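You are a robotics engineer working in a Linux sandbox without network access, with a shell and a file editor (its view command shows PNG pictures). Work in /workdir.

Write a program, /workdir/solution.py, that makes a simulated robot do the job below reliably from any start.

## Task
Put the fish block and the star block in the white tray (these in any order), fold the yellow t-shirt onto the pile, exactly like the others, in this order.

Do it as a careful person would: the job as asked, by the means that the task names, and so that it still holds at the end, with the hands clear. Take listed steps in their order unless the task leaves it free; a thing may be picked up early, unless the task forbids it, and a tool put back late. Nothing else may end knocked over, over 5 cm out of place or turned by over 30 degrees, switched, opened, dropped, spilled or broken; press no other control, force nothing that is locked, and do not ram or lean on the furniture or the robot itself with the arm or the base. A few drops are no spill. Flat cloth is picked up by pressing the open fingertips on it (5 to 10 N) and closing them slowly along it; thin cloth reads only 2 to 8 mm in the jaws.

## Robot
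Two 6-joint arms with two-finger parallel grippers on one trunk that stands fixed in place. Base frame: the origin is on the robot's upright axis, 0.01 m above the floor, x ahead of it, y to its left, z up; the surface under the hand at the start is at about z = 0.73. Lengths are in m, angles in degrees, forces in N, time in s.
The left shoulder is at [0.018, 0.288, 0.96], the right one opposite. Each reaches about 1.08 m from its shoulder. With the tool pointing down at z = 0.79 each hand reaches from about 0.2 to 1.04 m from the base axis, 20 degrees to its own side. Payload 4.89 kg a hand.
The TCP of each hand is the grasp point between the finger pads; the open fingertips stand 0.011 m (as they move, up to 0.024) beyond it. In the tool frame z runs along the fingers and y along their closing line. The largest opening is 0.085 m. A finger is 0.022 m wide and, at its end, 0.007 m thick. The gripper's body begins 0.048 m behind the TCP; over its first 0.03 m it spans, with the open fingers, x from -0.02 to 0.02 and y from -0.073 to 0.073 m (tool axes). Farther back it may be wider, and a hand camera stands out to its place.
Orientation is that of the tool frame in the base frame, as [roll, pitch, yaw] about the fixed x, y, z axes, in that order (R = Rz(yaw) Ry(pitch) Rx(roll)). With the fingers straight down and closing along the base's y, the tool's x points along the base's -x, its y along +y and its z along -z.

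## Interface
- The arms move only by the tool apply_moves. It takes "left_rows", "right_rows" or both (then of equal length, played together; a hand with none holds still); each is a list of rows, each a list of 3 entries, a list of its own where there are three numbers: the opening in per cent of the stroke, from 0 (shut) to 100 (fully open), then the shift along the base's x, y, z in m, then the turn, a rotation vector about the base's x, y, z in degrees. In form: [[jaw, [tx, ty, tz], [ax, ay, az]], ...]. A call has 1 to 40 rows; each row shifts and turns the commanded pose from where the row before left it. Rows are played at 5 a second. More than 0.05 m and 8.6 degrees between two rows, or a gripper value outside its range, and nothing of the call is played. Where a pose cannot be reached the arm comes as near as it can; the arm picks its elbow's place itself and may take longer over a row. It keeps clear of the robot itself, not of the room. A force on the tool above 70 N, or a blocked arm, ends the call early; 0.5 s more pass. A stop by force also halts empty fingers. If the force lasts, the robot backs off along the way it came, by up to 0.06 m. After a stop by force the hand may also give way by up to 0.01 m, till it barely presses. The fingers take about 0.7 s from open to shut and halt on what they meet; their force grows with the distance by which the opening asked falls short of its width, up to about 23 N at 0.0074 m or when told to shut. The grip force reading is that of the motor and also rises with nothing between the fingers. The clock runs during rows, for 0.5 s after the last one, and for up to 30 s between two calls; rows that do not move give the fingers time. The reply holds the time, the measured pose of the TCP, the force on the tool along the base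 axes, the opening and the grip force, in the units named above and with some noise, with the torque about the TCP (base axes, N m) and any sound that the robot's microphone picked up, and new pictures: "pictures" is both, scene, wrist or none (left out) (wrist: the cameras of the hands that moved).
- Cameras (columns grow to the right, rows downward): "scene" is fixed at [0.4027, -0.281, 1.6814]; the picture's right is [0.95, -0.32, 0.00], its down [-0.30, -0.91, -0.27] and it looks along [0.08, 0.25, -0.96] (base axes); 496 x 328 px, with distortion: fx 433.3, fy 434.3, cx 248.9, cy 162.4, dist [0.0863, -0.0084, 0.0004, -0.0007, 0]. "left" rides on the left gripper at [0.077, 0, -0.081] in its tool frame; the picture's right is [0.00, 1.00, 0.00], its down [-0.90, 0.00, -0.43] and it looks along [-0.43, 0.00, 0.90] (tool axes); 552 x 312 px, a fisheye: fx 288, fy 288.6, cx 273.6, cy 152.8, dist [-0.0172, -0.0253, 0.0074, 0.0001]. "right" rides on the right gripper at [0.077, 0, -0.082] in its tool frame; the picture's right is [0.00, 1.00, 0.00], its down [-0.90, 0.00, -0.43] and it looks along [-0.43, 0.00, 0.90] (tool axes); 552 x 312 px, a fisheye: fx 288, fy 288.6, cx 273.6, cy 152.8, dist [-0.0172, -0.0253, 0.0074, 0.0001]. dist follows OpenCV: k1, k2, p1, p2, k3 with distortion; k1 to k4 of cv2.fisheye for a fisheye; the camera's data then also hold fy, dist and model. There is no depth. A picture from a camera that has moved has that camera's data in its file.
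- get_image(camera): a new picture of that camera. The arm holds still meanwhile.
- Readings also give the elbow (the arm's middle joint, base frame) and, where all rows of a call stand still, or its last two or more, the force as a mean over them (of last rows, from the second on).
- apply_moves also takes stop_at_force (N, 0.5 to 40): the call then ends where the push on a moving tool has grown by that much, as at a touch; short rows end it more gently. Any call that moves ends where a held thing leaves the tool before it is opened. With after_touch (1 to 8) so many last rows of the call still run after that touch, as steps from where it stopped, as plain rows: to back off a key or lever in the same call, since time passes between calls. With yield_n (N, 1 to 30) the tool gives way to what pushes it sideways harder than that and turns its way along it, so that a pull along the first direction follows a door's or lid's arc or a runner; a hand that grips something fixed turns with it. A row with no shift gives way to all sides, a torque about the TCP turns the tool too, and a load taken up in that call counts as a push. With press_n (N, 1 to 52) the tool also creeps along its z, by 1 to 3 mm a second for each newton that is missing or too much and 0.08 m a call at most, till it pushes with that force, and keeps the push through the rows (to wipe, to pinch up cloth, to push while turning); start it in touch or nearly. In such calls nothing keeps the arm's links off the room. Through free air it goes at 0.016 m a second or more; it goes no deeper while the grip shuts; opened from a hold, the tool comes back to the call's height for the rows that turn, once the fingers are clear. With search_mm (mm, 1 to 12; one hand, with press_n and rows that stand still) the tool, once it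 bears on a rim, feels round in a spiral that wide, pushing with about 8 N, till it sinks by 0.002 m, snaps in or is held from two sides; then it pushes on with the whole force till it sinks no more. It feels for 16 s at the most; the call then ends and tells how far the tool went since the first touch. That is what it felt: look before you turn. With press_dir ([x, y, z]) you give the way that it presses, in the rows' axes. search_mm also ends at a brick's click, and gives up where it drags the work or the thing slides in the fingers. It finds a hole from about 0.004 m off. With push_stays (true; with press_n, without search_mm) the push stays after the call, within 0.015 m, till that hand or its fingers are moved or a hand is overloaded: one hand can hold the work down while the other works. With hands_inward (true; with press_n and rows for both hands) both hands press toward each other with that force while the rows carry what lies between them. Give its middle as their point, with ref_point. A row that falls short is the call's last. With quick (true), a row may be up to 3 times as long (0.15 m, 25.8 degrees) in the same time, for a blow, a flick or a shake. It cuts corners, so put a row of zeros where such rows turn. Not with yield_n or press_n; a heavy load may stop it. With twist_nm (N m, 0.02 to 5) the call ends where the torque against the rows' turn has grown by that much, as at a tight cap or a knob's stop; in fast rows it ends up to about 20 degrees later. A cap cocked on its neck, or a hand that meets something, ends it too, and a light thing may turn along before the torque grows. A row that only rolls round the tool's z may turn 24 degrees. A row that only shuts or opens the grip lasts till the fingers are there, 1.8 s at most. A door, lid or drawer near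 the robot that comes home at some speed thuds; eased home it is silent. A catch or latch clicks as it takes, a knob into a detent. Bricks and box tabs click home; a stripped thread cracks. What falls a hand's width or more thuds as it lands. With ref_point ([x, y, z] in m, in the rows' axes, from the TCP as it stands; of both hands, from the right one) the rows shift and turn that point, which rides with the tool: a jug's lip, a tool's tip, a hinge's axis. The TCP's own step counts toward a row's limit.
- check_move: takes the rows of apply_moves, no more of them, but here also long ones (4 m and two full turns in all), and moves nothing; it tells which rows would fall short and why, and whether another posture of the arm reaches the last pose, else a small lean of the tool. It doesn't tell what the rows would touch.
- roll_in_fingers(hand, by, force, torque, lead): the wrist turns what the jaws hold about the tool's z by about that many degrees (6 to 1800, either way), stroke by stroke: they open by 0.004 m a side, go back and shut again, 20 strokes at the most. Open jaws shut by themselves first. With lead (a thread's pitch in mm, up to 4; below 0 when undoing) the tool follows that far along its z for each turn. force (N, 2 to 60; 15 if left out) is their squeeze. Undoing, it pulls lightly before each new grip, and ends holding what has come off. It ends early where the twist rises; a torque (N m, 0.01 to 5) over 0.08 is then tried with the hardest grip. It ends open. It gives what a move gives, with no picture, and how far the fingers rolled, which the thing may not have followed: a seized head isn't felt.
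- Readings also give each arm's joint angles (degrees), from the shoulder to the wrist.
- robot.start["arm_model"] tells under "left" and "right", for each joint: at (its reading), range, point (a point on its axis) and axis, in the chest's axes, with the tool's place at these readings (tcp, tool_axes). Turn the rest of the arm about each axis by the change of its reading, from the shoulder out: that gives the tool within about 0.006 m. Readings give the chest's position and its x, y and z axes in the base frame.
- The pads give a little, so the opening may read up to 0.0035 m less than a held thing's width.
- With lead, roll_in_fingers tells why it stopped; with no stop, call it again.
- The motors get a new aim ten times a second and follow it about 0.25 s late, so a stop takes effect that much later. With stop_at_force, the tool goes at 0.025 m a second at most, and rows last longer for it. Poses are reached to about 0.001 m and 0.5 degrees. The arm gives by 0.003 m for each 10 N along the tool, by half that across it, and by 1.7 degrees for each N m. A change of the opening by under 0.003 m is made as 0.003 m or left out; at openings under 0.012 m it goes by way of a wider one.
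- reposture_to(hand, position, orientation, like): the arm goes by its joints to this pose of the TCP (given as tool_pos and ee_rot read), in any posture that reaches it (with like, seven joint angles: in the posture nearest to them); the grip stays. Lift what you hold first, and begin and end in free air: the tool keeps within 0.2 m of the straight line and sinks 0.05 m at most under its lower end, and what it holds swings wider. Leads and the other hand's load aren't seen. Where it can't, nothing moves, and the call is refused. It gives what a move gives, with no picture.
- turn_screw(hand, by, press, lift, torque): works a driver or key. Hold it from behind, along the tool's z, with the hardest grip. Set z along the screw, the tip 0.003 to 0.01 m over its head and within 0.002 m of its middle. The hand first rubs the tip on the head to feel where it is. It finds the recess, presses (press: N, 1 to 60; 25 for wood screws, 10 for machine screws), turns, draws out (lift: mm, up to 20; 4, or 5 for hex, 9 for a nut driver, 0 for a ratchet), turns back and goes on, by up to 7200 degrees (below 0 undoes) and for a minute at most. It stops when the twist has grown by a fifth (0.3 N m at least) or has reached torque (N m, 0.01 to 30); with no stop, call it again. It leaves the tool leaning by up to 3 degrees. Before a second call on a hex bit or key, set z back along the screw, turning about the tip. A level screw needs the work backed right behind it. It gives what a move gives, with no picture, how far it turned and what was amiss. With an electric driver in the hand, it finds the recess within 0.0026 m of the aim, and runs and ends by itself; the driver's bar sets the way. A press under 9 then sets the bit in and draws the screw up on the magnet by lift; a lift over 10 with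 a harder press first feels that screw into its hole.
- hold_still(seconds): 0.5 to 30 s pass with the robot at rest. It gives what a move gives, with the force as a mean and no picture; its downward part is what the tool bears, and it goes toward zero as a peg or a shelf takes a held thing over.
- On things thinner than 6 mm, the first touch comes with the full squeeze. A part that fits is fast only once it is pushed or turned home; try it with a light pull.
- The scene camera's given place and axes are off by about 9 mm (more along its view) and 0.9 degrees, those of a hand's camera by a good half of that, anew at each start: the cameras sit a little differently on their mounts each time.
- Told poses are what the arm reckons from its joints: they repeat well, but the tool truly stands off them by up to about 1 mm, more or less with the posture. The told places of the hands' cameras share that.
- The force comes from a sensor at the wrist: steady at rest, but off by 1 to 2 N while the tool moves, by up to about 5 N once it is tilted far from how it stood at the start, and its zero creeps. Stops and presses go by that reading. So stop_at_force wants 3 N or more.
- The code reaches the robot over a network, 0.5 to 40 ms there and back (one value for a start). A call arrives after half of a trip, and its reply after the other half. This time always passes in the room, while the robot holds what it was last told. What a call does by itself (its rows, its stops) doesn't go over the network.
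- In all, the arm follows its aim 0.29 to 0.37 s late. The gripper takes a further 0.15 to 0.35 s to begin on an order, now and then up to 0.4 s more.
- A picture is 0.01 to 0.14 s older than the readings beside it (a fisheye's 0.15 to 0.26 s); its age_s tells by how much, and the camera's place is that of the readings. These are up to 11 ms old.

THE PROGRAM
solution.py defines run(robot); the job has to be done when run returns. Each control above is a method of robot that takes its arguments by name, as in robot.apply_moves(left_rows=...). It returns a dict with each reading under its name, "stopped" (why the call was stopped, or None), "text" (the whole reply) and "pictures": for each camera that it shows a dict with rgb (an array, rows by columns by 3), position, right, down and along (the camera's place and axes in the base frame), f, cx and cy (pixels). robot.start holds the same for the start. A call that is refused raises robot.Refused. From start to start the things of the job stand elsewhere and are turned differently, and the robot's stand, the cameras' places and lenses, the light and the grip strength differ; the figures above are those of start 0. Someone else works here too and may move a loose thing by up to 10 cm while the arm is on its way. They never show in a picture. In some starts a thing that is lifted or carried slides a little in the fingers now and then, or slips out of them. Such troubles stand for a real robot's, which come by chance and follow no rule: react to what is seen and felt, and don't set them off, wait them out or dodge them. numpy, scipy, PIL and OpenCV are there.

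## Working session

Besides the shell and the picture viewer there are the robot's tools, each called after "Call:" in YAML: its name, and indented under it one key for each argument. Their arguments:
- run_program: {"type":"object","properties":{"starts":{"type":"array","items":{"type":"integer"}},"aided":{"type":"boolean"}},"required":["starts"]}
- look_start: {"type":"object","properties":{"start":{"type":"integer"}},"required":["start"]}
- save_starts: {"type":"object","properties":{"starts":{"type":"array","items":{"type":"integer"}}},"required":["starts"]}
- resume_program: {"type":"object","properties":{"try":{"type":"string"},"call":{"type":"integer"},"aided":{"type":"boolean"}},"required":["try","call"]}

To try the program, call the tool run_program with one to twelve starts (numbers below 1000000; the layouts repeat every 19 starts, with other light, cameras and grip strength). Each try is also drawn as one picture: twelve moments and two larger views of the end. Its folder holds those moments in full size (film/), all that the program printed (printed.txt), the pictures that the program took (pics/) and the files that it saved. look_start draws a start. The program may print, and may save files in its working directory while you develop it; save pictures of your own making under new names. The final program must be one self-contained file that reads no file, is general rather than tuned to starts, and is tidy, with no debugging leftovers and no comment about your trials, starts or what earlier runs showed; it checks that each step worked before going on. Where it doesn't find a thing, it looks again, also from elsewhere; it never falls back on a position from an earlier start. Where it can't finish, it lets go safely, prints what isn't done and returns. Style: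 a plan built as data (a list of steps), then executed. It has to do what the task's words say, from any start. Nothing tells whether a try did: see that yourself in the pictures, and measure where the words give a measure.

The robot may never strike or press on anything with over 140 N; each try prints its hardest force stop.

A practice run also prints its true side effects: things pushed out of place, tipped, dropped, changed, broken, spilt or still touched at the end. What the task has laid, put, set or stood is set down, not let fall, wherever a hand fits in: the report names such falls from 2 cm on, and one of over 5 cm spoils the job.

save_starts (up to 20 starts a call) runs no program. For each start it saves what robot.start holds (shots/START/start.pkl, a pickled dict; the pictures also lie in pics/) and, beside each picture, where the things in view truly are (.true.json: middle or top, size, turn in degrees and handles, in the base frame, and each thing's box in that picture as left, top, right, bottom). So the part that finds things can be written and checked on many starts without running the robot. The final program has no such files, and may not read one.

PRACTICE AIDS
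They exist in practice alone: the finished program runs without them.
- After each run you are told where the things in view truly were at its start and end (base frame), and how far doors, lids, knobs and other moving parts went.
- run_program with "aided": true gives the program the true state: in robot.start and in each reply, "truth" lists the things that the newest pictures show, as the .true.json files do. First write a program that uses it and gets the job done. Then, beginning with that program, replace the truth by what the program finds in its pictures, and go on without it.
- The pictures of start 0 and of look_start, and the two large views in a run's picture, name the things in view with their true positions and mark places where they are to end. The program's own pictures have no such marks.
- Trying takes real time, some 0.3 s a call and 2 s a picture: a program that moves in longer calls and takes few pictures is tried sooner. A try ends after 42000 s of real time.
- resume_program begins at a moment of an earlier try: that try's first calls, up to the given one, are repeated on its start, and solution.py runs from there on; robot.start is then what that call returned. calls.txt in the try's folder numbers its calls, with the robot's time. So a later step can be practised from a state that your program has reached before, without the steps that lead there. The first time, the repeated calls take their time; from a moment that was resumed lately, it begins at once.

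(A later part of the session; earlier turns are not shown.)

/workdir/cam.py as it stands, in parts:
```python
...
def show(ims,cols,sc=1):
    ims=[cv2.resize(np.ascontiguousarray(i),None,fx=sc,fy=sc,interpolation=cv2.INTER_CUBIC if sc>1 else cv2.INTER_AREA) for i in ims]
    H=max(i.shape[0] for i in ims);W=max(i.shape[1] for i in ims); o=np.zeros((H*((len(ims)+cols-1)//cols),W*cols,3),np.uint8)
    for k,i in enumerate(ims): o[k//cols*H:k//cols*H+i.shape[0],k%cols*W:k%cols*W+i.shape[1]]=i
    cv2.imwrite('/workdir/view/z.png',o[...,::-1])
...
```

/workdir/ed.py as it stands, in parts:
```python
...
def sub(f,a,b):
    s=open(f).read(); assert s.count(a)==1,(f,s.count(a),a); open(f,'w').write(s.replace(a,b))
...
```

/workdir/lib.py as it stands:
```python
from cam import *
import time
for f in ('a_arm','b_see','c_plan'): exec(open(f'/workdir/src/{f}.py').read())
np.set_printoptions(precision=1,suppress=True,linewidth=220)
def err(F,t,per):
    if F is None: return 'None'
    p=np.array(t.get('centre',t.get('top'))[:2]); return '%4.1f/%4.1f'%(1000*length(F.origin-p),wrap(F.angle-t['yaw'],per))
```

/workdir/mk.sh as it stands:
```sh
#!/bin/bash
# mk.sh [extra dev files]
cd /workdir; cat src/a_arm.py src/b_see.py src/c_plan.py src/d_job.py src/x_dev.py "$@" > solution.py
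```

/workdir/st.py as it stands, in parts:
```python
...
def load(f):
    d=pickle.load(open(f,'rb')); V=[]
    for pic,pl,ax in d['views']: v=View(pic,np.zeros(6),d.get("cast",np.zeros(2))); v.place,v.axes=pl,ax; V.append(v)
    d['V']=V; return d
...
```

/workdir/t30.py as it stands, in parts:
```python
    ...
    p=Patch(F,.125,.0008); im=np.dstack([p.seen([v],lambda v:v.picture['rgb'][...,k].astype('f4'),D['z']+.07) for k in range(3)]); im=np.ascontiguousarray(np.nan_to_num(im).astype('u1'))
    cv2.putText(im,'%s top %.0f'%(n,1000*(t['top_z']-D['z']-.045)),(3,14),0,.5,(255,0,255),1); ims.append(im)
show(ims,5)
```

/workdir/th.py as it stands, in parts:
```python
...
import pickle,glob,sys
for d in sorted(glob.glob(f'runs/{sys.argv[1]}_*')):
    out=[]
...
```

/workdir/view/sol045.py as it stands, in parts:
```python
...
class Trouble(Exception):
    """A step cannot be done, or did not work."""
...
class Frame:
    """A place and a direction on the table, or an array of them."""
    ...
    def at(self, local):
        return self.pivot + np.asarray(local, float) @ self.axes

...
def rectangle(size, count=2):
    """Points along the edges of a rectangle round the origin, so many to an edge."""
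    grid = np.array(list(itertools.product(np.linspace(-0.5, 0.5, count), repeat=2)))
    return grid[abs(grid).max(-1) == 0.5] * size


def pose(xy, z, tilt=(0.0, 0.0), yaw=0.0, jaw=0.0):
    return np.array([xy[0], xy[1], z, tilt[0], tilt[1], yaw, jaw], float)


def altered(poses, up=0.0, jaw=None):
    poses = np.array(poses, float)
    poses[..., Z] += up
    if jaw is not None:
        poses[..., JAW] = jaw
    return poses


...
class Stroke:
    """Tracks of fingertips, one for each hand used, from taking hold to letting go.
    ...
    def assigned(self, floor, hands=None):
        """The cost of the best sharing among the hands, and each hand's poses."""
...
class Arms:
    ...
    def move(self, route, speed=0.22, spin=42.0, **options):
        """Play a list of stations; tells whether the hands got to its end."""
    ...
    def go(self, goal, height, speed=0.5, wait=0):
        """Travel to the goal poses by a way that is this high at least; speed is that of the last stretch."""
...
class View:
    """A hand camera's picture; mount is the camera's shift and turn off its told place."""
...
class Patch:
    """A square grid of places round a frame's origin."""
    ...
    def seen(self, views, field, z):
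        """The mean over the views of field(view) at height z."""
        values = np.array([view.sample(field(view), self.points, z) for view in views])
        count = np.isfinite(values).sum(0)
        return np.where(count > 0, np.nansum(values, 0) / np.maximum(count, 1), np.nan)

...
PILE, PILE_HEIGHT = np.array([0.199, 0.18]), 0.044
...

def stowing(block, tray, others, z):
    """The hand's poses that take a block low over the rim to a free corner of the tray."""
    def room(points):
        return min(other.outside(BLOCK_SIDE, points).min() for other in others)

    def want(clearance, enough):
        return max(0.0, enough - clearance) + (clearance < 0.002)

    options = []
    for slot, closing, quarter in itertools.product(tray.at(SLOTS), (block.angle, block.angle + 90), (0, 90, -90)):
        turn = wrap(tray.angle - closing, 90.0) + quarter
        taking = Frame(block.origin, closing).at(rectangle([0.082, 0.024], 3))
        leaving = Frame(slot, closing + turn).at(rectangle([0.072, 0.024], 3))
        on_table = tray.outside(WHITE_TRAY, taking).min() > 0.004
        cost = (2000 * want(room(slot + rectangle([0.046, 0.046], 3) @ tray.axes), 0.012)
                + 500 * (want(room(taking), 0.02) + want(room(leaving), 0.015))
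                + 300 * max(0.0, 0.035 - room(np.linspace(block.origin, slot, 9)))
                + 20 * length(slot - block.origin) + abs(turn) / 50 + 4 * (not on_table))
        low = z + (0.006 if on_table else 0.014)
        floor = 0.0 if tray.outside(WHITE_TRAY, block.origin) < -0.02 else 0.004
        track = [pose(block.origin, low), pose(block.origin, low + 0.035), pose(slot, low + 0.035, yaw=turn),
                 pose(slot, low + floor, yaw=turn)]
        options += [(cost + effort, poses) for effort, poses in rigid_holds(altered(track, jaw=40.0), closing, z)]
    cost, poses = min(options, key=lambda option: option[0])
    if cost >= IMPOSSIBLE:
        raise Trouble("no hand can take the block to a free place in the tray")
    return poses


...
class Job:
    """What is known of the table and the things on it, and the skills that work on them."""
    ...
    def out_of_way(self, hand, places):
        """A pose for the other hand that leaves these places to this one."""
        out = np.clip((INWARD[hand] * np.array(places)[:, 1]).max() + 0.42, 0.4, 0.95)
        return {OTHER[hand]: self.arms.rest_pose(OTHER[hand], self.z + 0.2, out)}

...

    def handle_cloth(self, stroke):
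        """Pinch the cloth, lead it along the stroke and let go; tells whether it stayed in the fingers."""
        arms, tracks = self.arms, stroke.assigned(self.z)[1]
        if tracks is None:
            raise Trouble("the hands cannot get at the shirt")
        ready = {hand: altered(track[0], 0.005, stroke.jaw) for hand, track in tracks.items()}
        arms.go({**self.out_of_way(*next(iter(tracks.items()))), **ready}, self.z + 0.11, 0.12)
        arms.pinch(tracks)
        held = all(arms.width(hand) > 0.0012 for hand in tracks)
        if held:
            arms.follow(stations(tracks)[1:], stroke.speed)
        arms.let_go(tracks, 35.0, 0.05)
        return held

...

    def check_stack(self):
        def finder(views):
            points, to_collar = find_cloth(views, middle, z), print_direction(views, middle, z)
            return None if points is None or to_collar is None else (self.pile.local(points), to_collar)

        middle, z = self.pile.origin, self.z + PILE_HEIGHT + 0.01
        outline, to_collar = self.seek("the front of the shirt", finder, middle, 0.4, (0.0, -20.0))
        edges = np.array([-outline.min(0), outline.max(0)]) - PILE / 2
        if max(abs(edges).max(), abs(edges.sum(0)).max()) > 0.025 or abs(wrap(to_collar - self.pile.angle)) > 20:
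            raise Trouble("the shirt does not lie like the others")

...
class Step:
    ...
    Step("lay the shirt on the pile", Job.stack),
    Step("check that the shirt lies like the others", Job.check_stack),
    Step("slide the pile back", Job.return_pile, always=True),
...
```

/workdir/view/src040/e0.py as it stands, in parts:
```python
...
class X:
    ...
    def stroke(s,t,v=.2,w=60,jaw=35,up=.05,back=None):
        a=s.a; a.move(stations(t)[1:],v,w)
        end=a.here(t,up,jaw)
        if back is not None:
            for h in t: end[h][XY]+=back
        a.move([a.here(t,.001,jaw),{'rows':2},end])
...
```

Call:
run_program:
  starts: [1063,1082,1066,1077,17,4,22,5,0,1]
  aided: true

```text
start 1063: the program ran to its end; ended at 323 s after 185 calls; force stops 0; side effects: none; picture: runs/049_start1063/film.png
truly, at the start (base frame, m): fish block middle [0.699, -0.028, 0.754], turned 143.0 degrees; white tray top [0.571, -0.066, 0.744], turned 133.0 degrees; star block middle [0.634, 0.042, 0.754], turned 135.0 degrees; yellow t-shirt middle [0.448, -0.243, 0.774], its own corners (two of the hem, then the upper outer ends) [[0.495, -0.152, 0.744], [0.426, -0.214, 0.742], [0.348, -0.239, 0.744], [0.538, -0.288, 0.741]], the middle of its top edge [0.408, -0.338, 0.751], 23% lying open; boat block middle [0.515, -0.058, 0.758], turned 133.0 degrees; print block tray middle [0.571, -0.066, 0.746], turned 133.0 degrees; folded yellow t-shirt middle [0.971, -0.551, 0.775], turned 155.0 degrees
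truly, at the end (base frame, m): fish block middle [0.622, -0.073, 0.758], turned 132.0 degrees; white tray top [0.569, -0.065, 0.744], turned 133.0 degrees; star block middle [0.562, -0.01, 0.758], turned 133.0 degrees; yellow t-shirt middle [0.97, -0.547, 0.796], its own corners (two of the hem, then the upper outer ends) [[0.958, -0.619, 0.795], [0.918, -0.598, 0.794], [0.902, -0.537, 0.795], [0.97, -0.576, 0.799]], the middle of its top edge [0.92, -0.635, 0.785], 29% lying open

start 1082: the program ran to its end; ended at 325 s after 185 calls; force stops 0; side effects: none; picture: runs/049_start1082/film.png
truly, at the start (base frame, m): fish block middle [0.699, -0.028, 0.749], turned 143.0 degrees; white tray top [0.571, -0.067, 0.739], turned 133.0 degrees; star block middle [0.634, 0.042, 0.749], turned 135.0 degrees; yellow t-shirt middle [0.447, -0.243, 0.769], its own corners (two of the hem, then the upper outer ends) [[0.495, -0.153, 0.738], [0.426, -0.214, 0.736], [0.348, -0.239, 0.739], [0.538, -0.288, 0.736]], the middle of its top edge [0.408, -0.338, 0.746], 23% lying open; boat block middle [0.515, -0.058, 0.753], turned 133.0 degrees; print block tray middle [0.571, -0.067, 0.74], turned 133.0 degrees
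truly, at the end (base frame, m): fish block middle [0.629, -0.075, 0.753], turned 133.0 degrees; white tray top [0.574, -0.066, 0.739], turned 133.0 degrees; star block middle [0.569, -0.012, 0.753], turned 133.0 degrees; yellow t-shirt middle [0.969, -0.545, 0.791], its own corners (two of the hem, then the upper outer ends) [[0.953, -0.616, 0.789], [0.913, -0.593, 0.789], [0.91, -0.546, 0.79], [0.989, -0.556, 0.788]], the middle of its top edge [0.926, -0.634, 0.781], 29% lying open

start 1066: the program ran to its end; ended at 337 s after 192 calls; force stops 0; side effects: none; picture: runs/049_start1066/film.png
truly, at the start (base frame, m): fish block middle [0.632, 0.133, 0.759], turned -122.0 degrees; white tray top [0.734, 0.051, 0.749], turned -124.0 degrees; star block middle [0.575, 0.047, 0.759], turned -133.0 degrees; yellow t-shirt middle [0.885, -0.113, 0.779], its own corners (two of the hem, then the upper outer ends) [[0.783, -0.107, 0.748], [0.868, -0.144, 0.747], [0.922, -0.205, 0.749], [0.889, -0.012, 0.746]], the middle of its top edge [0.988, -0.11, 0.756], 23% lying open; boat block middle [0.737, -0.006, 0.763], turned -124.0 degrees; print block tray middle [0.734, 0.051, 0.751], turned -124.0 degrees
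truly, at the end (base frame, m): fish block middle [0.729, 0.103, 0.763], turned -124.0 degrees; white tray top [0.733, 0.051, 0.749], turned -125.0 degrees; star block middle [0.68, 0.033, 0.763], turned -125.0 degrees; yellow t-shirt middle [0.876, 0.578, 0.802], its own corners (two of the hem, then the upper outer ends) [[0.961, 0.626, 0.81], [0.927, 0.528, 0.798], [0.88, 0.541, 0.802], [0.904, 0.627, 0.8]], the middle of its top edge [0.965, 0.535, 0.791], 28% lying open

start 1077: the program ran to its end; ended at 322 s after 185 calls; force stops 0; side effects: none; picture: runs/049_start1077/film.png
truly, at the start (base frame, m): fish block middle [0.683, 0.067, 0.746], turned 159.0 degrees; white tray top [0.563, -0.002, 0.736], turned 134.0 degrees; star block middle [0.607, 0.141, 0.746], turned 145.0 degrees; yellow t-shirt middle [0.42, -0.143, 0.766], its own corners (two of the hem, then the upper outer ends) [[0.462, -0.05, 0.735], [0.397, -0.116, 0.733], [0.32, -0.145, 0.736], [0.513, -0.183, 0.733]], the middle of its top edge [0.386, -0.241, 0.743], 23% lying open; print block tray middle [0.563, -0.002, 0.737], turned 134.0 degrees; boat block middle [0.506, 0.006, 0.75], turned 134.0 degrees
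truly, at the end (base frame, m): fish block middle [0.616, -0.009, 0.75], turned 134.0 degrees; white tray top [0.563, -0.002, 0.736], turned 134.0 degrees; star block middle [0.557, 0.052, 0.75], turned 134.0 degrees; yellow t-shirt middle [0.994, -0.421, 0.788], its own corners (two of the hem, then the upper outer ends) [[0.955, -0.494, 0.781], [0.918, -0.436, 0.787], [0.949, -0.412, 0.786], [0.994, -0.464, 0.79]], the middle of its top edge [0.908, -0.475, 0.778], 30% lying open

start 17: the program ran to its end; ended at 334 s after 192 calls; force stops 0; side effects: none; picture: runs/049_start17/film.png
truly, at the start (base frame, m): fish block middle [0.677, 0.146, 0.752], turned -145.0 degrees; white tray top [0.73, 0.015, 0.743], turned -136.0 degrees; star block middle [0.582, 0.076, 0.752], turned -149.0 degrees; yellow t-shirt middle [0.85, -0.146, 0.772], its own corners (two of the hem, then the upper outer ends) [[0.767, -0.087, 0.742], [0.82, -0.164, 0.74], [0.834, -0.244, 0.743], [0.907, -0.062, 0.739]], the middle of its top edge [0.94, -0.198, 0.749], 23% lying open; print block tray middle [0.73, 0.015, 0.744], turned -136.0 degrees; boat block middle [0.722, -0.042, 0.756], turned -136.0 degrees
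truly, at the end (base frame, m): fish block middle [0.742, 0.068, 0.756], turned -137.0 degrees; white tray top [0.733, 0.015, 0.743], turned -136.0 degrees; star block middle [0.678, 0.009, 0.756], turned -136.0 degrees; yellow t-shirt middle [1.103, 0.416, 0.794], its own corners (two of the hem, then the upper outer ends) [[1.165, 0.376, 0.793], [1.097, 0.345, 0.792], [1.087, 0.38, 0.794], [1.146, 0.406, 0.793]], the middle of its top edge [1.135, 0.313, 0.778], 30% lying open

start 4: the program ran to its end; ended at 354 s after 193 calls; force stops 0; side effects: none; picture: runs/049_start4/film.png
truly, at the start (base frame, m): fish block middle [0.638, 0.094, 0.745], turned -116.0 degrees; white tray top [0.757, 0.036, 0.735], turned -120.0 degrees; star block middle [0.586, 0.017, 0.745], turned -107.0 degrees; yellow t-shirt middle [0.875, -0.159, 0.765], its own corners (two of the hem, then the upper outer ends) [[0.779, -0.125, 0.734], [0.85, -0.184, 0.732], [0.886, -0.258, 0.735], [0.907, -0.062, 0.732]], the middle of its top edge [0.975, -0.184, 0.742], 23% lying open; boat block middle [0.764, -0.02, 0.749], turned -120.0 degrees; print block tray middle [0.757, 0.036, 0.737], turned -120.0 degrees
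truly, at the end (base frame, m): fish block middle [0.75, 0.091, 0.749], turned -120.0 degrees; white tray top [0.756, 0.037, 0.735], turned -121.0 degrees; star block middle [0.706, 0.019, 0.749], turned -121.0 degrees; yellow t-shirt middle [1.039, 0.518, 0.788], its own corners (two of the hem, then the upper outer ends) [[1.109, 0.597, 0.787], [1.097, 0.481, 0.791], [1.093, 0.552, 0.795], [1.038, 0.566, 0.784]], the middle of its top edge [1.128, 0.49, 0.783], 27% lying open

start 22: the program ran to its end; ended at 347 s after 193 calls; force stops 0; side effects: none; picture: runs/049_start22/film.png
truly, at the start (base frame, m): fish block middle [0.528, -0.237, 0.746], turned 159.0 degrees; white tray top [0.453, -0.369, 0.737], turned 173.0 degrees; star block middle [0.44, -0.234, 0.746], turned 173.0 degrees; yellow t-shirt middle [0.382, -0.554, 0.766], its own corners (two of the hem, then the upper outer ends) [[0.371, -0.453, 0.736], [0.349, -0.542, 0.734], [0.297, -0.607, 0.737], [0.483, -0.541, 0.734]], the middle of its top edge [0.402, -0.655, 0.743], 23% lying open; boat block middle [0.405, -0.398, 0.75], turned 173.0 degrees; print block tray middle [0.453, -0.369, 0.738], turned 173.0 degrees
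truly, at the end (base frame, m): fish block middle [0.498, -0.338, 0.75], turned 174.0 degrees; white tray top [0.453, -0.367, 0.737], turned 173.0 degrees; star block middle [0.413, -0.33, 0.75], turned 174.0 degrees; yellow t-shirt middle [1.017, -0.355, 0.788], its own corners (two of the hem, then the upper outer ends) [[1.022, -0.444, 0.788], [0.959, -0.427, 0.787], [0.97, -0.365, 0.786], [1.043, -0.368, 0.788]], the middle of its top edge [1.006, -0.451, 0.781], 28% lying open; boat block middle [0.404, -0.397, 0.75], turned 174.0 degrees; print block tray middle [0.453, -0.367, 0.738], turned 173.0 degrees

start 5: the program ran to its end; ended at 344 s after 185 calls; force stops 0; side effects: none; picture: runs/049_start5/film.png
truly, at the start (base frame, m): fish block middle [0.512, 0.181, 0.746], turned 179.0 degrees; white tray top [0.47, 0.035, 0.736], turned -179.0 degrees; star block middle [0.383, 0.163, 0.746], turned 156.0 degrees; yellow t-shirt middle [0.469, -0.171, 0.765], its own corners (two of the hem, then the upper outer ends) [[0.438, -0.074, 0.735], [0.434, -0.166, 0.733], [0.397, -0.24, 0.736], [0.565, -0.137, 0.733]], the middle of its top edge [0.51, -0.266, 0.742], 23% lying open
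truly, at the end (base frame, m): fish block middle [0.514, 0.069, 0.75], turned -179.0 degrees; white tray top [0.471, 0.037, 0.736], turned -179.0 degrees; star block middle [0.426, 0.07, 0.75], turned -179.0 degrees; yellow t-shirt middle [1.011, 0.096, 0.787], its own corners (two of the hem, then the upper outer ends) [[1.068, 0.035, 0.786], [1.012, 0.014, 0.787], [0.964, 0.069, 0.785], [1.035, 0.088, 0.781]], the middle of its top edge [1.033, -0.001, 0.778], 29% lying open

start 0: the program ran to its end; ended at 330 s after 186 calls; force stops 0; side effects: none; picture: runs/049_start0/film.png
truly, at the start (base frame, m): fish block middle [0.74, -0.067, 0.744], turned 130.0 degrees; white tray top [0.607, -0.126, 0.734], turned 135.0 degrees; star block middle [0.65, 0.019, 0.744], turned 164.0 degrees; yellow t-shirt middle [0.457, -0.282, 0.764], its own corners (two of the hem, then the upper outer ends) [[0.508, -0.194, 0.734], [0.437, -0.253, 0.732], [0.357, -0.274, 0.734], [0.546, -0.331, 0.731]], the middle of its top edge [0.413, -0.376, 0.741], 23% lying open; boat block middle [0.551, -0.119, 0.748], turned 135.0 degrees; print block tray middle [0.607, -0.126, 0.736], turned 135.0 degrees
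truly, at the end (base frame, m): fish block middle [0.659, -0.134, 0.748], turned 135.0 degrees; white tray top [0.605, -0.126, 0.734], turned 135.0 degrees; star block middle [0.597, -0.072, 0.748], turned 135.0 degrees; yellow t-shirt middle [1.034, -0.505, 0.786], its own corners (two of the hem, then the upper outer ends) [[0.97, -0.56, 0.784], [0.941, -0.491, 0.785], [1.003, -0.458, 0.784], [1.008, -0.516, 0.78]], the middle of its top edge [0.942, -0.535, 0.776], 29% lying open; boat block middle [0.548, -0.119, 0.748], turned 135.0 degrees

start 1: the program ran to its end; ended at 340 s after 185 calls; force stops 0; side effects: none; picture: runs/049_start1/film.png
truly, at the start (base frame, m): fish block middle [0.659, 0.144, 0.754], turned -140.0 degrees; white tray top [0.731, 0.049, 0.745], turned -144.0 degrees; star block middle [0.573, 0.113, 0.754], turned -146.0 degrees; yellow t-shirt middle [0.815, -0.163, 0.774], its own corners (two of the hem, then the upper outer ends) [[0.732, -0.103, 0.744], [0.784, -0.18, 0.742], [0.798, -0.261, 0.744], [0.872, -0.079, 0.741]], the middle of its top edge [0.904, -0.215, 0.751], 23% lying open; print block tray middle [0.731, 0.049, 0.746], turned -144.0 degrees; boat block middle [0.715, -0.006, 0.758], turned -144.0 degrees
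truly, at the end (base frame, m): fish block middle [0.747, 0.102, 0.758], turned -144.0 degrees; white tray top [0.733, 0.05, 0.745], turned -144.0 degrees; star block middle [0.678, 0.05, 0.758], turned -143.0 degrees; yellow t-shirt middle [1.073, 0.487, 0.796], its own corners (two of the hem, then the upper outer ends) [[1.163, 0.472, 0.792], [1.131, 0.422, 0.795], [1.039, 0.45, 0.797], [1.117, 0.512, 0.794]], the middle of its top edge [1.164, 0.448, 0.788], 28% lying open
```

```bash
cd /workdir; for d in runs/049_*; do echo "${d#*start}: top $(grep '^TOP' $d/log.txt | awk '{printf "%s/%s ",$3,$4}') | F $(grep '^PAT' $d/log.txt | awk '{printf "%s ",$5}' | tr -d ']') | $(grep 'INFO edges' $d/log.txt | cut -c11- | tr '\n' ' ')"; done
cat > t31.py <<'E'
# t31.py RUN: the pile before and after patting (aided dev run)
from lib import *
import pickle,sys
A,B=[],[]
for d in sorted(glob.glob(f'runs/{sys.argv[1]}_*')):
    for f,L in zip(sorted(glob.glob(d+'/c*.pkl'))[-2:],(A,B)):
        D=pickle.load(open(f,'rb')); t=D['T']['yellow t-shirt']; r=D['T']['folded yellow t-shirt']
        pic,place,axes=D['views'][0]; v=View(pic,np.zeros(6),np.zeros(2)); v.place,v.axes=place,axes; v.fingers[:]=False
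        F=Frame(np.array(r['centre'][:2]),r['yaw']+90)
        p=Patch(F,.125,.0008); im=np.dstack([p.seen([v],lambda v:v.picture['rgb'][...,k].astype('f4'),D['z']+.06) for k in range(3)]); im=np.ascontiguousarray(np.nan_to_num(im).astype('u1'))
        cv2.rectangle(im,(44,32),(268,280),(255,0,255),1)
        cv2.putText(im,'%s top %.0f'%(d.split('start')[-1],1000*(t['top_z']-D['z']-.045)),(3,14),0,.5,(255,0,255),1); L.append(im)
n=(len(A)+1)//2
show(A[:n]+B[:n]+A[n:]+B[n:],n)
E
python t31.py 049
```

```text
0: top 30/11.7 30/11.7 30/11.7 28/10.7 28/10.7  | F 4.6 3.6 5.5 3.9 4.5 4.9 4.3 3.7  |  [-2.  5. -4.  6.] print -6  [-0.  5. -3.  8.] print -6 
1: top 34/12.9 32/11.9 32/11.9 30/11.9 28/10.9  | F 6.2 6.4 8.0 2.5 1.5 1.6 3.0 2.2  |  [-3. -3.  5. -2.] print -8  [-4. -0.  4. -2.] print -8 
1063: top 32/12.9 30/11.9 30/11.9 27/11.9 28/10.9  | F 4.2 6.5 7.2 6.1 5.6 6.2 5.1 5.3  |  [-8.  7.  8.  0.] print -8  [-8.  6.  8.  2.] print -7 
1066: top 41/12.2 33/12.2 33/11.2 33/11.2 33/11.2  | F 5.8 0.8 1.3 0.4 2.7 1.5 0.5 1.2  |  [-2. -2.  1.  4.] print 0  [-1. -1.  2.  4.] print -1 
1077: top 33/13.6 32/12.6 32/12.6 30/11.6 30/11.6  | F 5.0 4.3 5.9 5.7 5.3 3.6 3.7 4.7  |  [-3.  0.  3. -3.] print -6  [-3.  2.  4.  1.] print -6 
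1082: top 30/12.0 29/12.0 28/11.0 26/11.0 26/11.0  | F 4.1 5.9 6.1 5.5 4.1 3.7 4.3 3.3  |  [-4.  4.  5. -5.] print -5  [-4.  5.  6. -3.] print -6 
17: top 32/13.0 31/12.0 31/12.0 28/11.0 27/11.0  | F 6.1 3.8 7.0 6.3 5.2 5.3 4.7 6.0  |  [-2. -4. 10. -1.] print -0  [-1. -3. 10. -0.] print -2 
22: top 33/12.7 31/12.7 31/11.7 27/11.7 27/10.7  | F 3.0 4.6 5.5 4.1 3.1 4.3 2.5 3.6  |  [-3.  1.  4. 10.] print -4  [-4.  1.  1.  9.] print -4 
4: top 43/14.3 35/13.3 33/12.3 31/12.3 32/12.3  | F 4.7 5.4 7.4 8.5 7.6 5.0 5.0 8.7  |  [-6.  4. -5.  4.] print -2  [-5.  7. -1.  0.] print -3 
5: top 31/13.0 30/12.0 28/12.0 27/12.0 27/11.0  | F 6.5 7.9 8.5 7.8 6.7 6.8 8.0 1.8  |  [-4.  8.  6. -4.] print -6  [-4.  9.  8. -2.] print -7 
```

View /workdir/view/z.png

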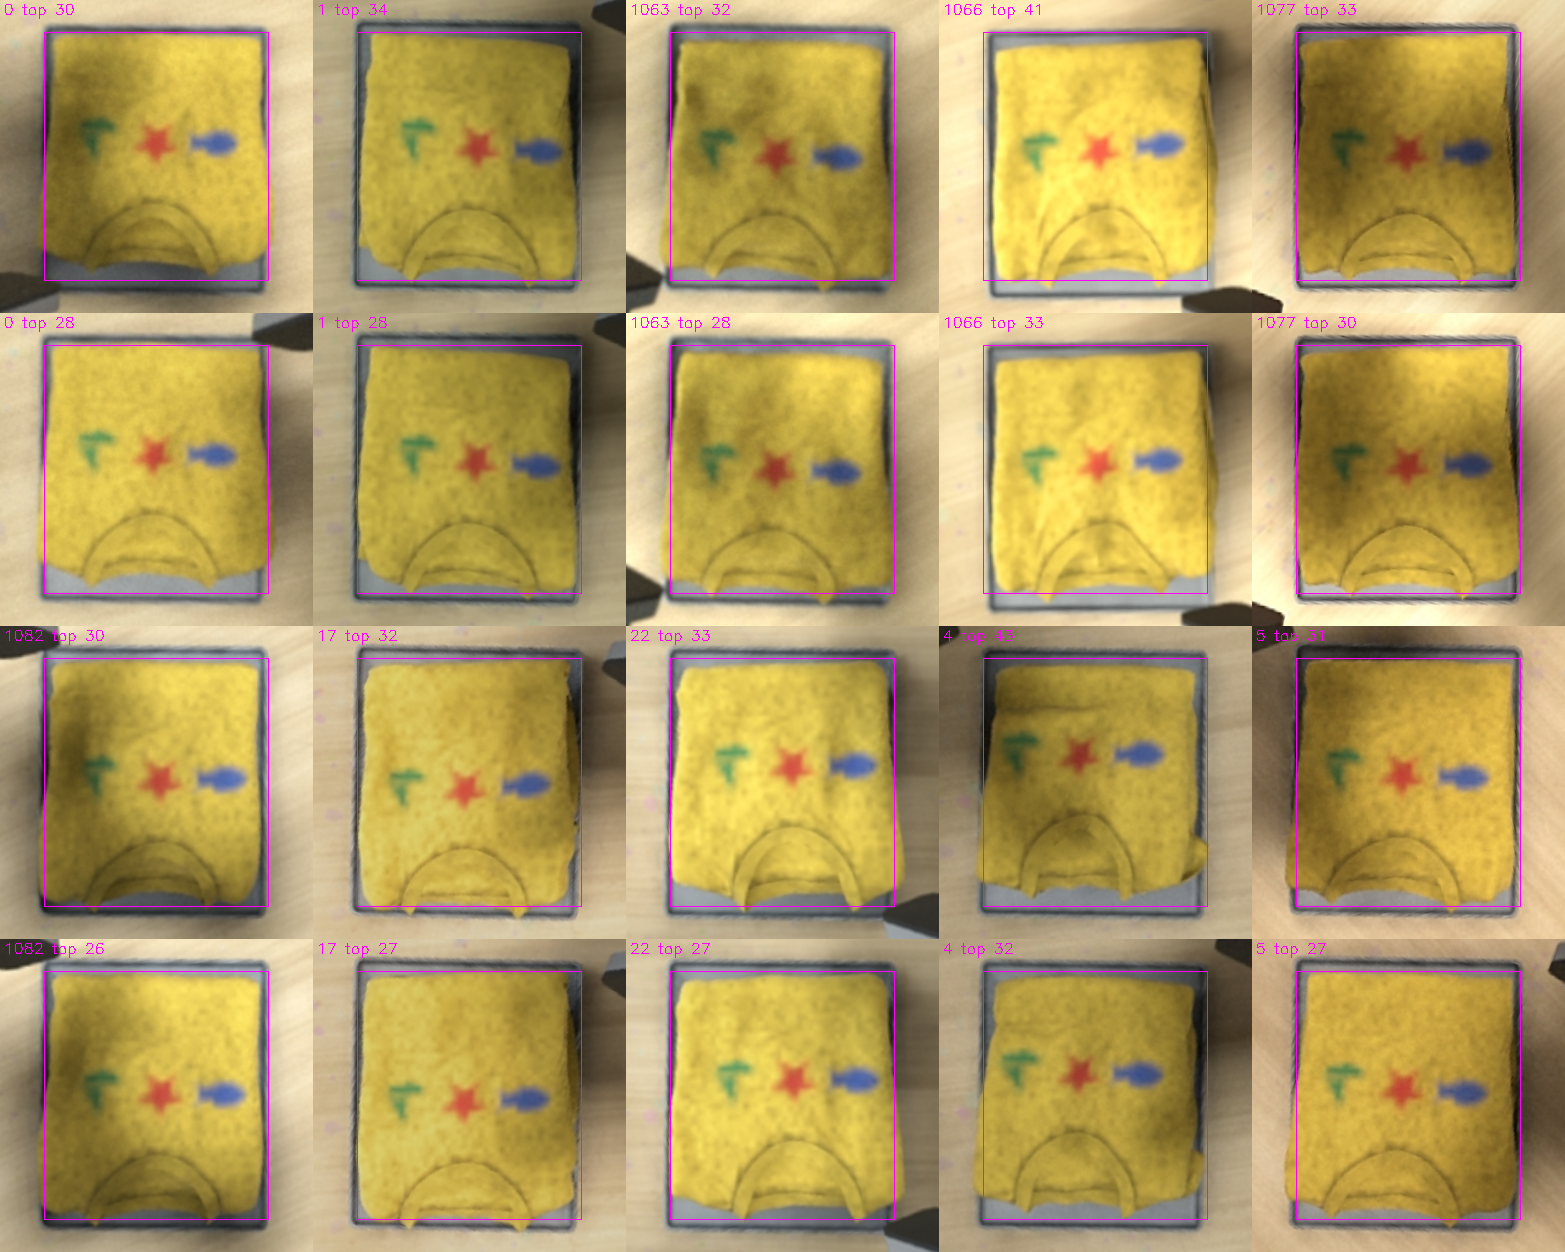

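```bash
cd /workdir; cat ed.py; python - <<'E'
from ed import *
sub(C,'''def stowing(block, tray, others, z):''','''def patting(pile, z):
    """The places at which the half open fingertips press the shirt on the pile flat, shoulders first."""
    halves = [(0.05, 0.062), (0.035, -0.036), (-0.03, 0.062), (-0.03, -0.025), (0.03, 0.062), (0.01, -0.011)]
    spots = pile.at([(along, side * across) for along, across in halves for side in (1, -1)])
    return Stroke([[pose(spot, z + PILE_HEIGHT + 0.012, jaw=45.0) for spot in spots]], [pile.angle])


def stowing(block, tray, others, z):''')
sub(D,'''    def handle_cloth(self, stroke):
        """Pinch the cloth, lead it along the stroke and let go; tells whether it stayed in the fingers."""
        arms, tracks = self.arms, stroke.assigned(self.z)[1]
        if tracks is None:
            raise Trouble("the hands cannot get at the shirt")
''','''    def tracks_for(self, stroke):
        tracks = stroke.assigned(self.z)[1]
        if tracks is None:
            raise Trouble("the hands cannot get at the shirt")
        return tracks

    def handle_cloth(self, stroke):
        """Pinch the cloth, lead it along the stroke and let go; tells whether it stayed in the fingers."""
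        arms, tracks = self.arms, self.tracks_for(stroke)
''')
sub(D,'''    def check_stack(self):''','''    def pat(self):
        (hand, track), = self.tracks_for(patting(self.pile, self.z)).items()
        above = altered(track, 0.04)
        self.arms.go({hand: above[0], **self.out_of_way(hand, track)}, self.z + 0.115, 0.15)
        for high, low in zip(above, track):
            if not self.arms.move([{hand: high}, {}, {hand: low}, {"rows": 3}, {hand: high}], speed=0.12):
                raise Trouble("the hand was held up on the pile")

    def check_stack(self):''')
sub(D,'''    Step("check that the shirt lies like''','''    Step("pat the shirt smooth", Job.pat),
    Step("check that the shirt lies like''')
E
./mk.sh; export OMP_NUM_THREADS=1; python -u fake.py | cut -c1-170
```

```text
A,B,C,D=['/workdir/src/%s.py'%x for x in('a_arm','b_see','c_plan','d_job')]
def sub(f,a,b):
    s=open(f).read(); assert s.count(a)==1,(f,s.count(a),a); open(f,'w').write(s.replace(a,b))
def span(f,a,b,new):
    s=open(f).read(); i=s.index(a); j=s.index(b,i+1); open(f,'w').write(s[:i]+new+s[j:])
0 gap 0.010 t 260 
1 gap 0.008 t 268 
2 gap 0.013 t 288 
3 gap 0.061 t 70 Not done: make room for folding: the pile is beyond the reach of both hands.
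4 gap 0.019 t 275 
5 gap 0.019 t 269 
6 gap 0.016 t 274 
7 gap 0.019 t 267 
8 gap 0.019 t 263 
9 gap 0.016 t 270 
10 gap 0.019 t 282 
11 gap 0.019 t 263 
12 gap 0.019 t 266 
13 gap 0.021 t 260 
14 gap 0.021 t 263 
15 gap 0.019 t 261 
16 gap 0.019 t 266 
17 gap 0.012 t 275 
18 gap 0.019 t 262 
40 gap 0.019 t 258 
48 gap 0.212 t 68 Not done: make room for folding: the pile is beyond the reach of both hands.
64 gap 0.011 t 293 
72 gap 0.012 t 262 
22 gap 0.019 t 281 
29 gap 0.195 t 72 Not done: make room for folding: the pile is beyond the reach of both hands.
```

```bash
cd /workdir; export OMP_NUM_THREADS=1; timeout 560 env WORLDS=worlds_rand.pkl python -u fake.py > view/rand.txt; wc -l < view/rand.txt; awk 'NF>5' view/rand.txt | cut -c1-200; cat final.sh; ./final.sh; cp solution.py view/sol050.py; diff view/sol045.py solution.py | grep -c '^[<>]'
```

```text
66
10022 gap 0.027 t 71 Not done: make room for folding: there is no room on the table where both hands can fold.
20064 gap 0.084 t 69 Not done: make room for folding: the pile is beyond the reach of both hands.
30072 gap 0.036 t 51 Not done: put the star block in the white tray: no hand can take the block to a free place in the tray.
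#!/bin/bash
cd /workdir; cat src/a_arm.py src/b_see.py src/c_plan.py src/d_job.py > solution.py
26
```

Call:
run_program:
  starts: [1084,1085,1086,1087,1088,1089,1090,1091,1092,1093,1094,1095]

```text
start 1084: the program ran to its end; ended at 349 s after 182 calls; force stops 0; side effects: none; picture: runs/050_start1084/film.png
truly, at the start (base frame, m): fish block middle [0.659, 0.144, 0.748], turned -140.0 degrees; white tray top [0.731, 0.049, 0.738], turned -144.0 degrees; star block middle [0.573, 0.113, 0.748], turned -146.0 degrees; yellow t-shirt middle [0.815, -0.163, 0.768], its own corners (two of the hem, then the upper outer ends) [[0.732, -0.103, 0.737], [0.784, -0.18, 0.735], [0.798, -0.261, 0.738], [0.872, -0.079, 0.735]], the middle of its top edge [0.904, -0.215, 0.745], 23% lying open; print block tray middle [0.731, 0.049, 0.739], turned -144.0 degrees; boat block middle [0.715, -0.006, 0.752], turned -144.0 degrees
truly, at the end (base frame, m): fish block middle [0.748, 0.1, 0.752], turned -143.0 degrees; white tray top [0.733, 0.048, 0.738], turned -144.0 degrees; star block middle [0.678, 0.049, 0.752], turned -144.0 degrees; yellow t-shirt middle [1.073, 0.485, 0.789], its own corners (two of the hem, then the upper outer ends) [[1.146, 0.488, 0.789], [1.138, 0.422, 0.789], [1.075, 0.422, 0.787], [1.102, 0.499, 0.787]], the middle of its top edge [1.158, 0.438, 0.784], 29% lying open

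start 1085: the program ran to its end; ended at 336 s after 172 calls; force stops 0; side effects: none; picture: runs/050_start1085/film.png
truly, at the start (base frame, m): fish block middle [0.632, 0.133, 0.756], turned -122.0 degrees; white tray top [0.734, 0.051, 0.747], turned -124.0 degrees; star block middle [0.575, 0.047, 0.756], turned -133.0 degrees; yellow t-shirt middle [0.885, -0.113, 0.776], its own corners (two of the hem, then the upper outer ends) [[0.783, -0.107, 0.746], [0.868, -0.144, 0.744], [0.922, -0.205, 0.746], [0.889, -0.012, 0.743]], the middle of its top edge [0.988, -0.11, 0.753], 23% lying open; print block tray middle [0.734, 0.051, 0.748], turned -124.0 degrees; boat block middle [0.737, -0.006, 0.76], turned -124.0 degrees
truly, at the end (base frame, m): fish block middle [0.733, 0.104, 0.76], turned -124.0 degrees; white tray top [0.736, 0.05, 0.747], turned -125.0 degrees; star block middle [0.685, 0.034, 0.76], turned -125.0 degrees; yellow t-shirt middle [0.875, 0.574, 0.799], its own corners (two of the hem, then the upper outer ends) [[0.935, 0.606, 0.806], [0.928, 0.506, 0.794], [0.861, 0.532, 0.796], [0.892, 0.586, 0.792]], the middle of its top edge [0.967, 0.524, 0.789], 29% lying open

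start 1086: the program ran to its end; ended at 88 s after 63 calls; force stops 0; side effects: none; picture: runs/050_start1086/film.png
truly, at the start (base frame, m): fish block middle [0.746, -0.515, 0.749], turned 159.0 degrees; white tray top [0.672, -0.647, 0.739], turned 173.0 degrees; star block middle [0.658, -0.512, 0.749], turned 173.0 degrees; yellow t-shirt middle [0.601, -0.832, 0.769], its own corners (two of the hem, then the upper outer ends) [[0.59, -0.731, 0.738], [0.567, -0.82, 0.737], [0.516, -0.885, 0.739], [0.701, -0.819, 0.736]], the middle of its top edge [0.621, -0.933, 0.746], 23% lying open; boat block middle [0.623, -0.676, 0.753], turned 173.0 degrees
truly, at the end (base frame, m): fish block middle [0.719, -0.619, 0.753], turned 174.0 degrees; white tray top [0.672, -0.647, 0.739], turned 173.0 degrees; star block middle [0.633, -0.61, 0.753], turned 174.0 degrees; yellow t-shirt middle [0.601, -0.832, 0.769], its own corners (two of the hem, then the upper outer ends) [[0.59, -0.731, 0.738], [0.567, -0.82, 0.737], [0.516, -0.885, 0.739], [0.701, -0.819, 0.736]], the middle of its top edge [0.621, -0.933, 0.746], 23% lying open; boat block middle [0.623, -0.676, 0.753], turned 173.0 degrees; print block tray middle [0.672, -0.647, 0.741], turned 173.0 degrees
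Not done: make room for folding: the pile is beyond the reach of both hands.
Not done: spread the shirt.
Not done: lay the shirt flat.
Not done: fold the first side in.
Not done: fold the second side in.
Not done: fold the shirt across.
Not done: slide the pile near.
Not done: lay the shirt on the pile.
Not done: pat the shirt smooth.
Not done: check that the shirt lies like the others.
Not done: check that the blocks are still in the tray.

start 1087: the program ran to its end; ended at 342 s after 172 calls; force stops 0; side effects: none; picture: runs/050_start1087/film.png
truly, at the start (base frame, m): fish block middle [0.638, 0.094, 0.747], turned -116.0 degrees; white tray top [0.757, 0.036, 0.737], turned -120.0 degrees; star block middle [0.586, 0.017, 0.747], turned -107.0 degrees; yellow t-shirt middle [0.875, -0.159, 0.767], its own corners (two of the hem, then the upper outer ends) [[0.779, -0.125, 0.737], [0.85, -0.184, 0.735], [0.886, -0.258, 0.737], [0.907, -0.062, 0.734]], the middle of its top edge [0.975, -0.184, 0.744], 23% lying open; boat block middle [0.764, -0.02, 0.751], turned -120.0 degrees; print block tray middle [0.757, 0.036, 0.739], turned -120.0 degrees
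truly, at the end (base frame, m): fish block middle [0.707, 0.014, 0.751], turned -120.0 degrees; white tray top [0.758, 0.036, 0.737], turned -120.0 degrees; star block middle [0.75, 0.089, 0.751], turned -120.0 degrees; yellow t-shirt middle [1.034, 0.515, 0.79], its own corners (two of the hem, then the upper outer ends) [[1.102, 0.548, 0.793], [1.093, 0.462, 0.789], [1.062, 0.466, 0.79], [1.046, 0.554, 0.787]], the middle of its top edge [1.126, 0.485, 0.78], 28% lying open

start 1088: the program ran to its end; ended at 346 s after 172 calls; force stops 0; side effects: none; picture: runs/050_start1088/film.png
truly, at the start (base frame, m): fish block middle [0.512, 0.181, 0.748], turned 179.0 degrees; white tray top [0.47, 0.035, 0.738], turned -179.0 degrees; star block middle [0.383, 0.163, 0.748], turned 156.0 degrees; yellow t-shirt middle [0.469, -0.171, 0.768], its own corners (two of the hem, then the upper outer ends) [[0.438, -0.074, 0.737], [0.434, -0.166, 0.735], [0.397, -0.24, 0.738], [0.565, -0.137, 0.735]], the middle of its top edge [0.51, -0.266, 0.745], 23% lying open; print block tray middle [0.47, 0.035, 0.74], turned -179.0 degrees
truly, at the end (base frame, m): fish block middle [0.512, 0.07, 0.752], turned -180.0 degrees; white tray top [0.47, 0.037, 0.738], turned -179.0 degrees; star block middle [0.427, 0.07, 0.752], turned -179.0 degrees; yellow t-shirt middle [1.013, 0.098, 0.79], its own corners (two of the hem, then the upper outer ends) [[1.063, 0.03, 0.787], [1.004, 0.013, 0.789], [0.98, 0.087, 0.787], [1.063, 0.092, 0.788]], the middle of its top edge [1.034, 0.004, 0.78], 29% lying open

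start 1089: the program ran to its end; ended at 363 s after 180 calls; force stops 0; side effects: none; picture: runs/050_start1089/film.png
truly, at the start (base frame, m): fish block middle [0.58, -0.216, 0.75], turned 171.0 degrees; white tray top [0.569, -0.343, 0.741], turned -174.0 degrees; star block middle [0.495, -0.207, 0.75], turned -165.0 degrees; yellow t-shirt middle [0.528, -0.561, 0.77], its own corners (two of the hem, then the upper outer ends) [[0.494, -0.465, 0.74], [0.493, -0.557, 0.738], [0.457, -0.632, 0.74], [0.623, -0.526, 0.737]], the middle of its top edge [0.57, -0.655, 0.747], 23% lying open; boat block middle [0.527, -0.383, 0.754], turned -174.0 degrees; print block tray middle [0.569, -0.343, 0.742], turned -174.0 degrees
truly, at the end (base frame, m): fish block middle [0.609, -0.305, 0.754], turned -174.0 degrees; white tray top [0.569, -0.343, 0.741], turned -174.0 degrees; star block middle [0.521, -0.314, 0.754], turned -174.0 degrees; yellow t-shirt middle [1.09, -0.217, 0.792], its own corners (two of the hem, then the upper outer ends) [[1.145, -0.261, 0.788], [1.111, -0.295, 0.791], [1.051, -0.251, 0.793], [1.108, -0.22, 0.788]], the middle of its top edge [1.154, -0.298, 0.783], 30% lying open; boat block middle [0.528, -0.383, 0.754], turned -173.0 degrees; print block tray middle [0.569, -0.343, 0.742], turned -174.0 degrees

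start 1090: the program ran to its end; ended at 338 s after 172 calls; force stops 0; side effects: none; picture: runs/050_start1090/film.png
truly, at the start (base frame, m): fish block middle [0.732, -0.076, 0.762], turned 124.0 degrees; white tray top [0.617, -0.139, 0.753], turned 133.0 degrees; star block middle [0.688, 0.019, 0.762], turned 106.0 degrees; yellow t-shirt middle [0.474, -0.278, 0.782], its own corners (two of the hem, then the upper outer ends) [[0.523, -0.189, 0.752], [0.453, -0.249, 0.75], [0.374, -0.271, 0.752], [0.563, -0.326, 0.749]], the middle of its top edge [0.431, -0.372, 0.759], 23% lying open; boat block middle [0.561, -0.129, 0.766], turned 133.0 degrees; print block tray middle [0.617, -0.139, 0.754], turned 133.0 degrees
truly, at the end (base frame, m): fish block middle [0.671, -0.144, 0.766], turned 133.0 degrees; white tray top [0.617, -0.136, 0.753], turned 133.0 degrees; star block middle [0.612, -0.082, 0.766], turned 134.0 degrees; yellow t-shirt middle [1.039, -0.622, 0.804], its own corners (two of the hem, then the upper outer ends) [[1.016, -0.691, 0.802], [0.982, -0.657, 0.799], [0.986, -0.607, 0.802], [1.043, -0.656, 0.802]], the middle of its top edge [0.974, -0.703, 0.794], 29% lying open; boat block middle [0.561, -0.127, 0.766], turned 133.0 degrees

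start 1091: the program ran to its end; ended at 322 s after 172 calls; force stops 0; side effects: none; picture: runs/050_start1091/film.png
truly, at the start (base frame, m): fish block middle [0.613, 0.036, 0.75], turned -143.0 degrees; white tray top [0.646, -0.094, 0.74], turned -142.0 degrees; star block middle [0.548, -0.012, 0.75], turned -134.0 degrees; yellow t-shirt middle [0.74, -0.287, 0.77], its own corners (two of the hem, then the upper outer ends) [[0.651, -0.236, 0.739], [0.71, -0.307, 0.737], [0.732, -0.386, 0.74], [0.788, -0.198, 0.737]], the middle of its top edge [0.833, -0.33, 0.747], 23% lying open; print block tray middle [0.646, -0.094, 0.741], turned -142.0 degrees; boat block middle [0.632, -0.149, 0.754], turned -142.0 degrees
truly, at the end (base frame, m): fish block middle [0.661, -0.044, 0.754], turned -143.0 degrees; white tray top [0.647, -0.095, 0.74], turned -143.0 degrees; star block middle [0.592, -0.095, 0.754], turned -143.0 degrees; yellow t-shirt middle [1.004, 0.346, 0.792], its own corners (two of the hem, then the upper outer ends) [[1.088, 0.315, 0.791], [1.033, 0.27, 0.794], [0.986, 0.325, 0.789], [1.034, 0.366, 0.79]], the middle of its top edge [1.061, 0.263, 0.783], 28% lying open; boat block middle [0.633, -0.15, 0.754], turned -143.0 degrees

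start 1092: the program ran to its end; ended at 330 s after 172 calls; force stops 0; side effects: none; picture: runs/050_start1092/film.png
truly, at the start (base frame, m): fish block middle [0.667, 0.152, 0.761], turned -147.0 degrees; white tray top [0.775, 0.058, 0.751], turned -142.0 degrees; star block middle [0.601, 0.109, 0.761], turned -144.0 degrees; yellow t-shirt middle [0.863, -0.157, 0.78], its own corners (two of the hem, then the upper outer ends) [[0.773, -0.109, 0.75], [0.835, -0.178, 0.748], [0.858, -0.257, 0.751], [0.909, -0.067, 0.748]], the middle of its top edge [0.958, -0.198, 0.757], 23% lying open
truly, at the end (base frame, m): fish block middle [0.786, 0.112, 0.765], turned -141.0 degrees; white tray top [0.775, 0.059, 0.751], turned -141.0 degrees; star block middle [0.72, 0.057, 0.765], turned -140.0 degrees; yellow t-shirt middle [1.105, 0.471, 0.802], its own corners (two of the hem, then the upper outer ends) [[1.177, 0.459, 0.8], [1.164, 0.414, 0.801], [1.096, 0.428, 0.8], [1.133, 0.456, 0.802]], the middle of its top edge [1.192, 0.425, 0.793], 29% lying open

start 1093: the program ran to its end; ended at 367 s after 180 calls; force stops 0; side effects: none; picture: runs/050_start1093/film.png
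truly, at the start (base frame, m): fish block middle [0.653, -0.021, 0.744], turned -105.0 degrees; white tray top [0.753, -0.115, 0.735], turned -130.0 degrees; star block middle [0.602, -0.105, 0.744], turned -134.0 degrees; yellow t-shirt middle [0.841, -0.331, 0.764], its own corners (two of the hem, then the upper outer ends) [[0.752, -0.281, 0.734], [0.812, -0.351, 0.732], [0.835, -0.43, 0.735], [0.888, -0.241, 0.732]], the middle of its top edge [0.935, -0.373, 0.741], 23% lying open; boat block middle [0.75, -0.172, 0.748], turned -130.0 degrees; print block tray middle [0.753, -0.115, 0.736], turned -130.0 degrees
truly, at the end (base frame, m): fish block middle [0.754, -0.062, 0.748], turned -130.0 degrees; white tray top [0.753, -0.115, 0.735], turned -130.0 degrees; star block middle [0.698, -0.127, 0.748], turned -131.0 degrees; yellow t-shirt middle [1.113, 0.329, 0.786], its own corners (two of the hem, then the upper outer ends) [[1.188, 0.312, 0.784], [1.135, 0.252, 0.784], [1.075, 0.259, 0.783], [1.147, 0.315, 0.785]], the middle of its top edge [1.191, 0.265, 0.778], 30% lying open

start 1094: the program ran to its end; ended at 336 s after 172 calls; force stops 0; side effects: none; picture: runs/050_start1094/film.png
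truly, at the start (base frame, m): fish block middle [0.788, -0.106, 0.747], turned 131.0 degrees; white tray top [0.652, -0.163, 0.737], turned 126.0 degrees; star block middle [0.737, -0.024, 0.747], turned 113.0 degrees; yellow t-shirt middle [0.513, -0.298, 0.767], its own corners (two of the hem, then the upper outer ends) [[0.579, -0.22, 0.736], [0.498, -0.265, 0.734], [0.416, -0.272, 0.737], [0.591, -0.362, 0.734]], the middle of its top edge [0.453, -0.382, 0.744], 23% lying open; boat block middle [0.597, -0.147, 0.751], turned 126.0 degrees; print block tray middle [0.652, -0.163, 0.738], turned 126.0 degrees
truly, at the end (base frame, m): fish block middle [0.703, -0.176, 0.751], turned 126.0 degrees; white tray top [0.65, -0.16, 0.737], turned 126.0 degrees; star block middle [0.653, -0.107, 0.751], turned 126.0 degrees; yellow t-shirt middle [0.978, -0.696, 0.789], its own corners (two of the hem, then the upper outer ends) [[0.903, -0.712, 0.79], [0.907, -0.677, 0.787], [0.957, -0.648, 0.787], [0.963, -0.731, 0.789]], the middle of its top edge [0.88, -0.7, 0.78], 29% lying open; boat block middle [0.595, -0.144, 0.751], turned 126.0 degrees; print block tray middle [0.65, -0.16, 0.738], turned 126.0 degrees

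start 1095: the program ran to its end; ended at 369 s after 188 calls; force stops 0; side effects: none; picture: runs/050_start1095/film.png
truly, at the start (base frame, m): fish block middle [0.6, 0.067, 0.748], turned -141.0 degrees; white tray top [0.649, -0.052, 0.739], turned -138.0 degrees; star block middle [0.514, 0.017, 0.748], turned -158.0 degrees; yellow t-shirt middle [0.711, -0.271, 0.768], its own corners (two of the hem, then the upper outer ends) [[0.62, -0.225, 0.738], [0.683, -0.293, 0.736], [0.709, -0.37, 0.739], [0.754, -0.179, 0.736]], the middle of its top edge [0.807, -0.308, 0.745], 23% lying open; print block tray middle [0.649, -0.052, 0.74], turned -138.0 degrees; boat block middle [0.638, -0.108, 0.752], turned -138.0 degrees
truly, at the end (base frame, m): fish block middle [0.659, -0.001, 0.752], turned -137.0 degrees; white tray top [0.65, -0.054, 0.739], turned -138.0 degrees; star block middle [0.596, -0.058, 0.752], turned -138.0 degrees; yellow t-shirt middle [1.068, 0.339, 0.791], its own corners (two of the hem, then the upper outer ends) [[1.15, 0.319, 0.793], [1.107, 0.271, 0.793], [1.077, 0.319, 0.788], [1.092, 0.379, 0.788]], the middle of its top edge [1.129, 0.268, 0.781], 28% lying open
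```

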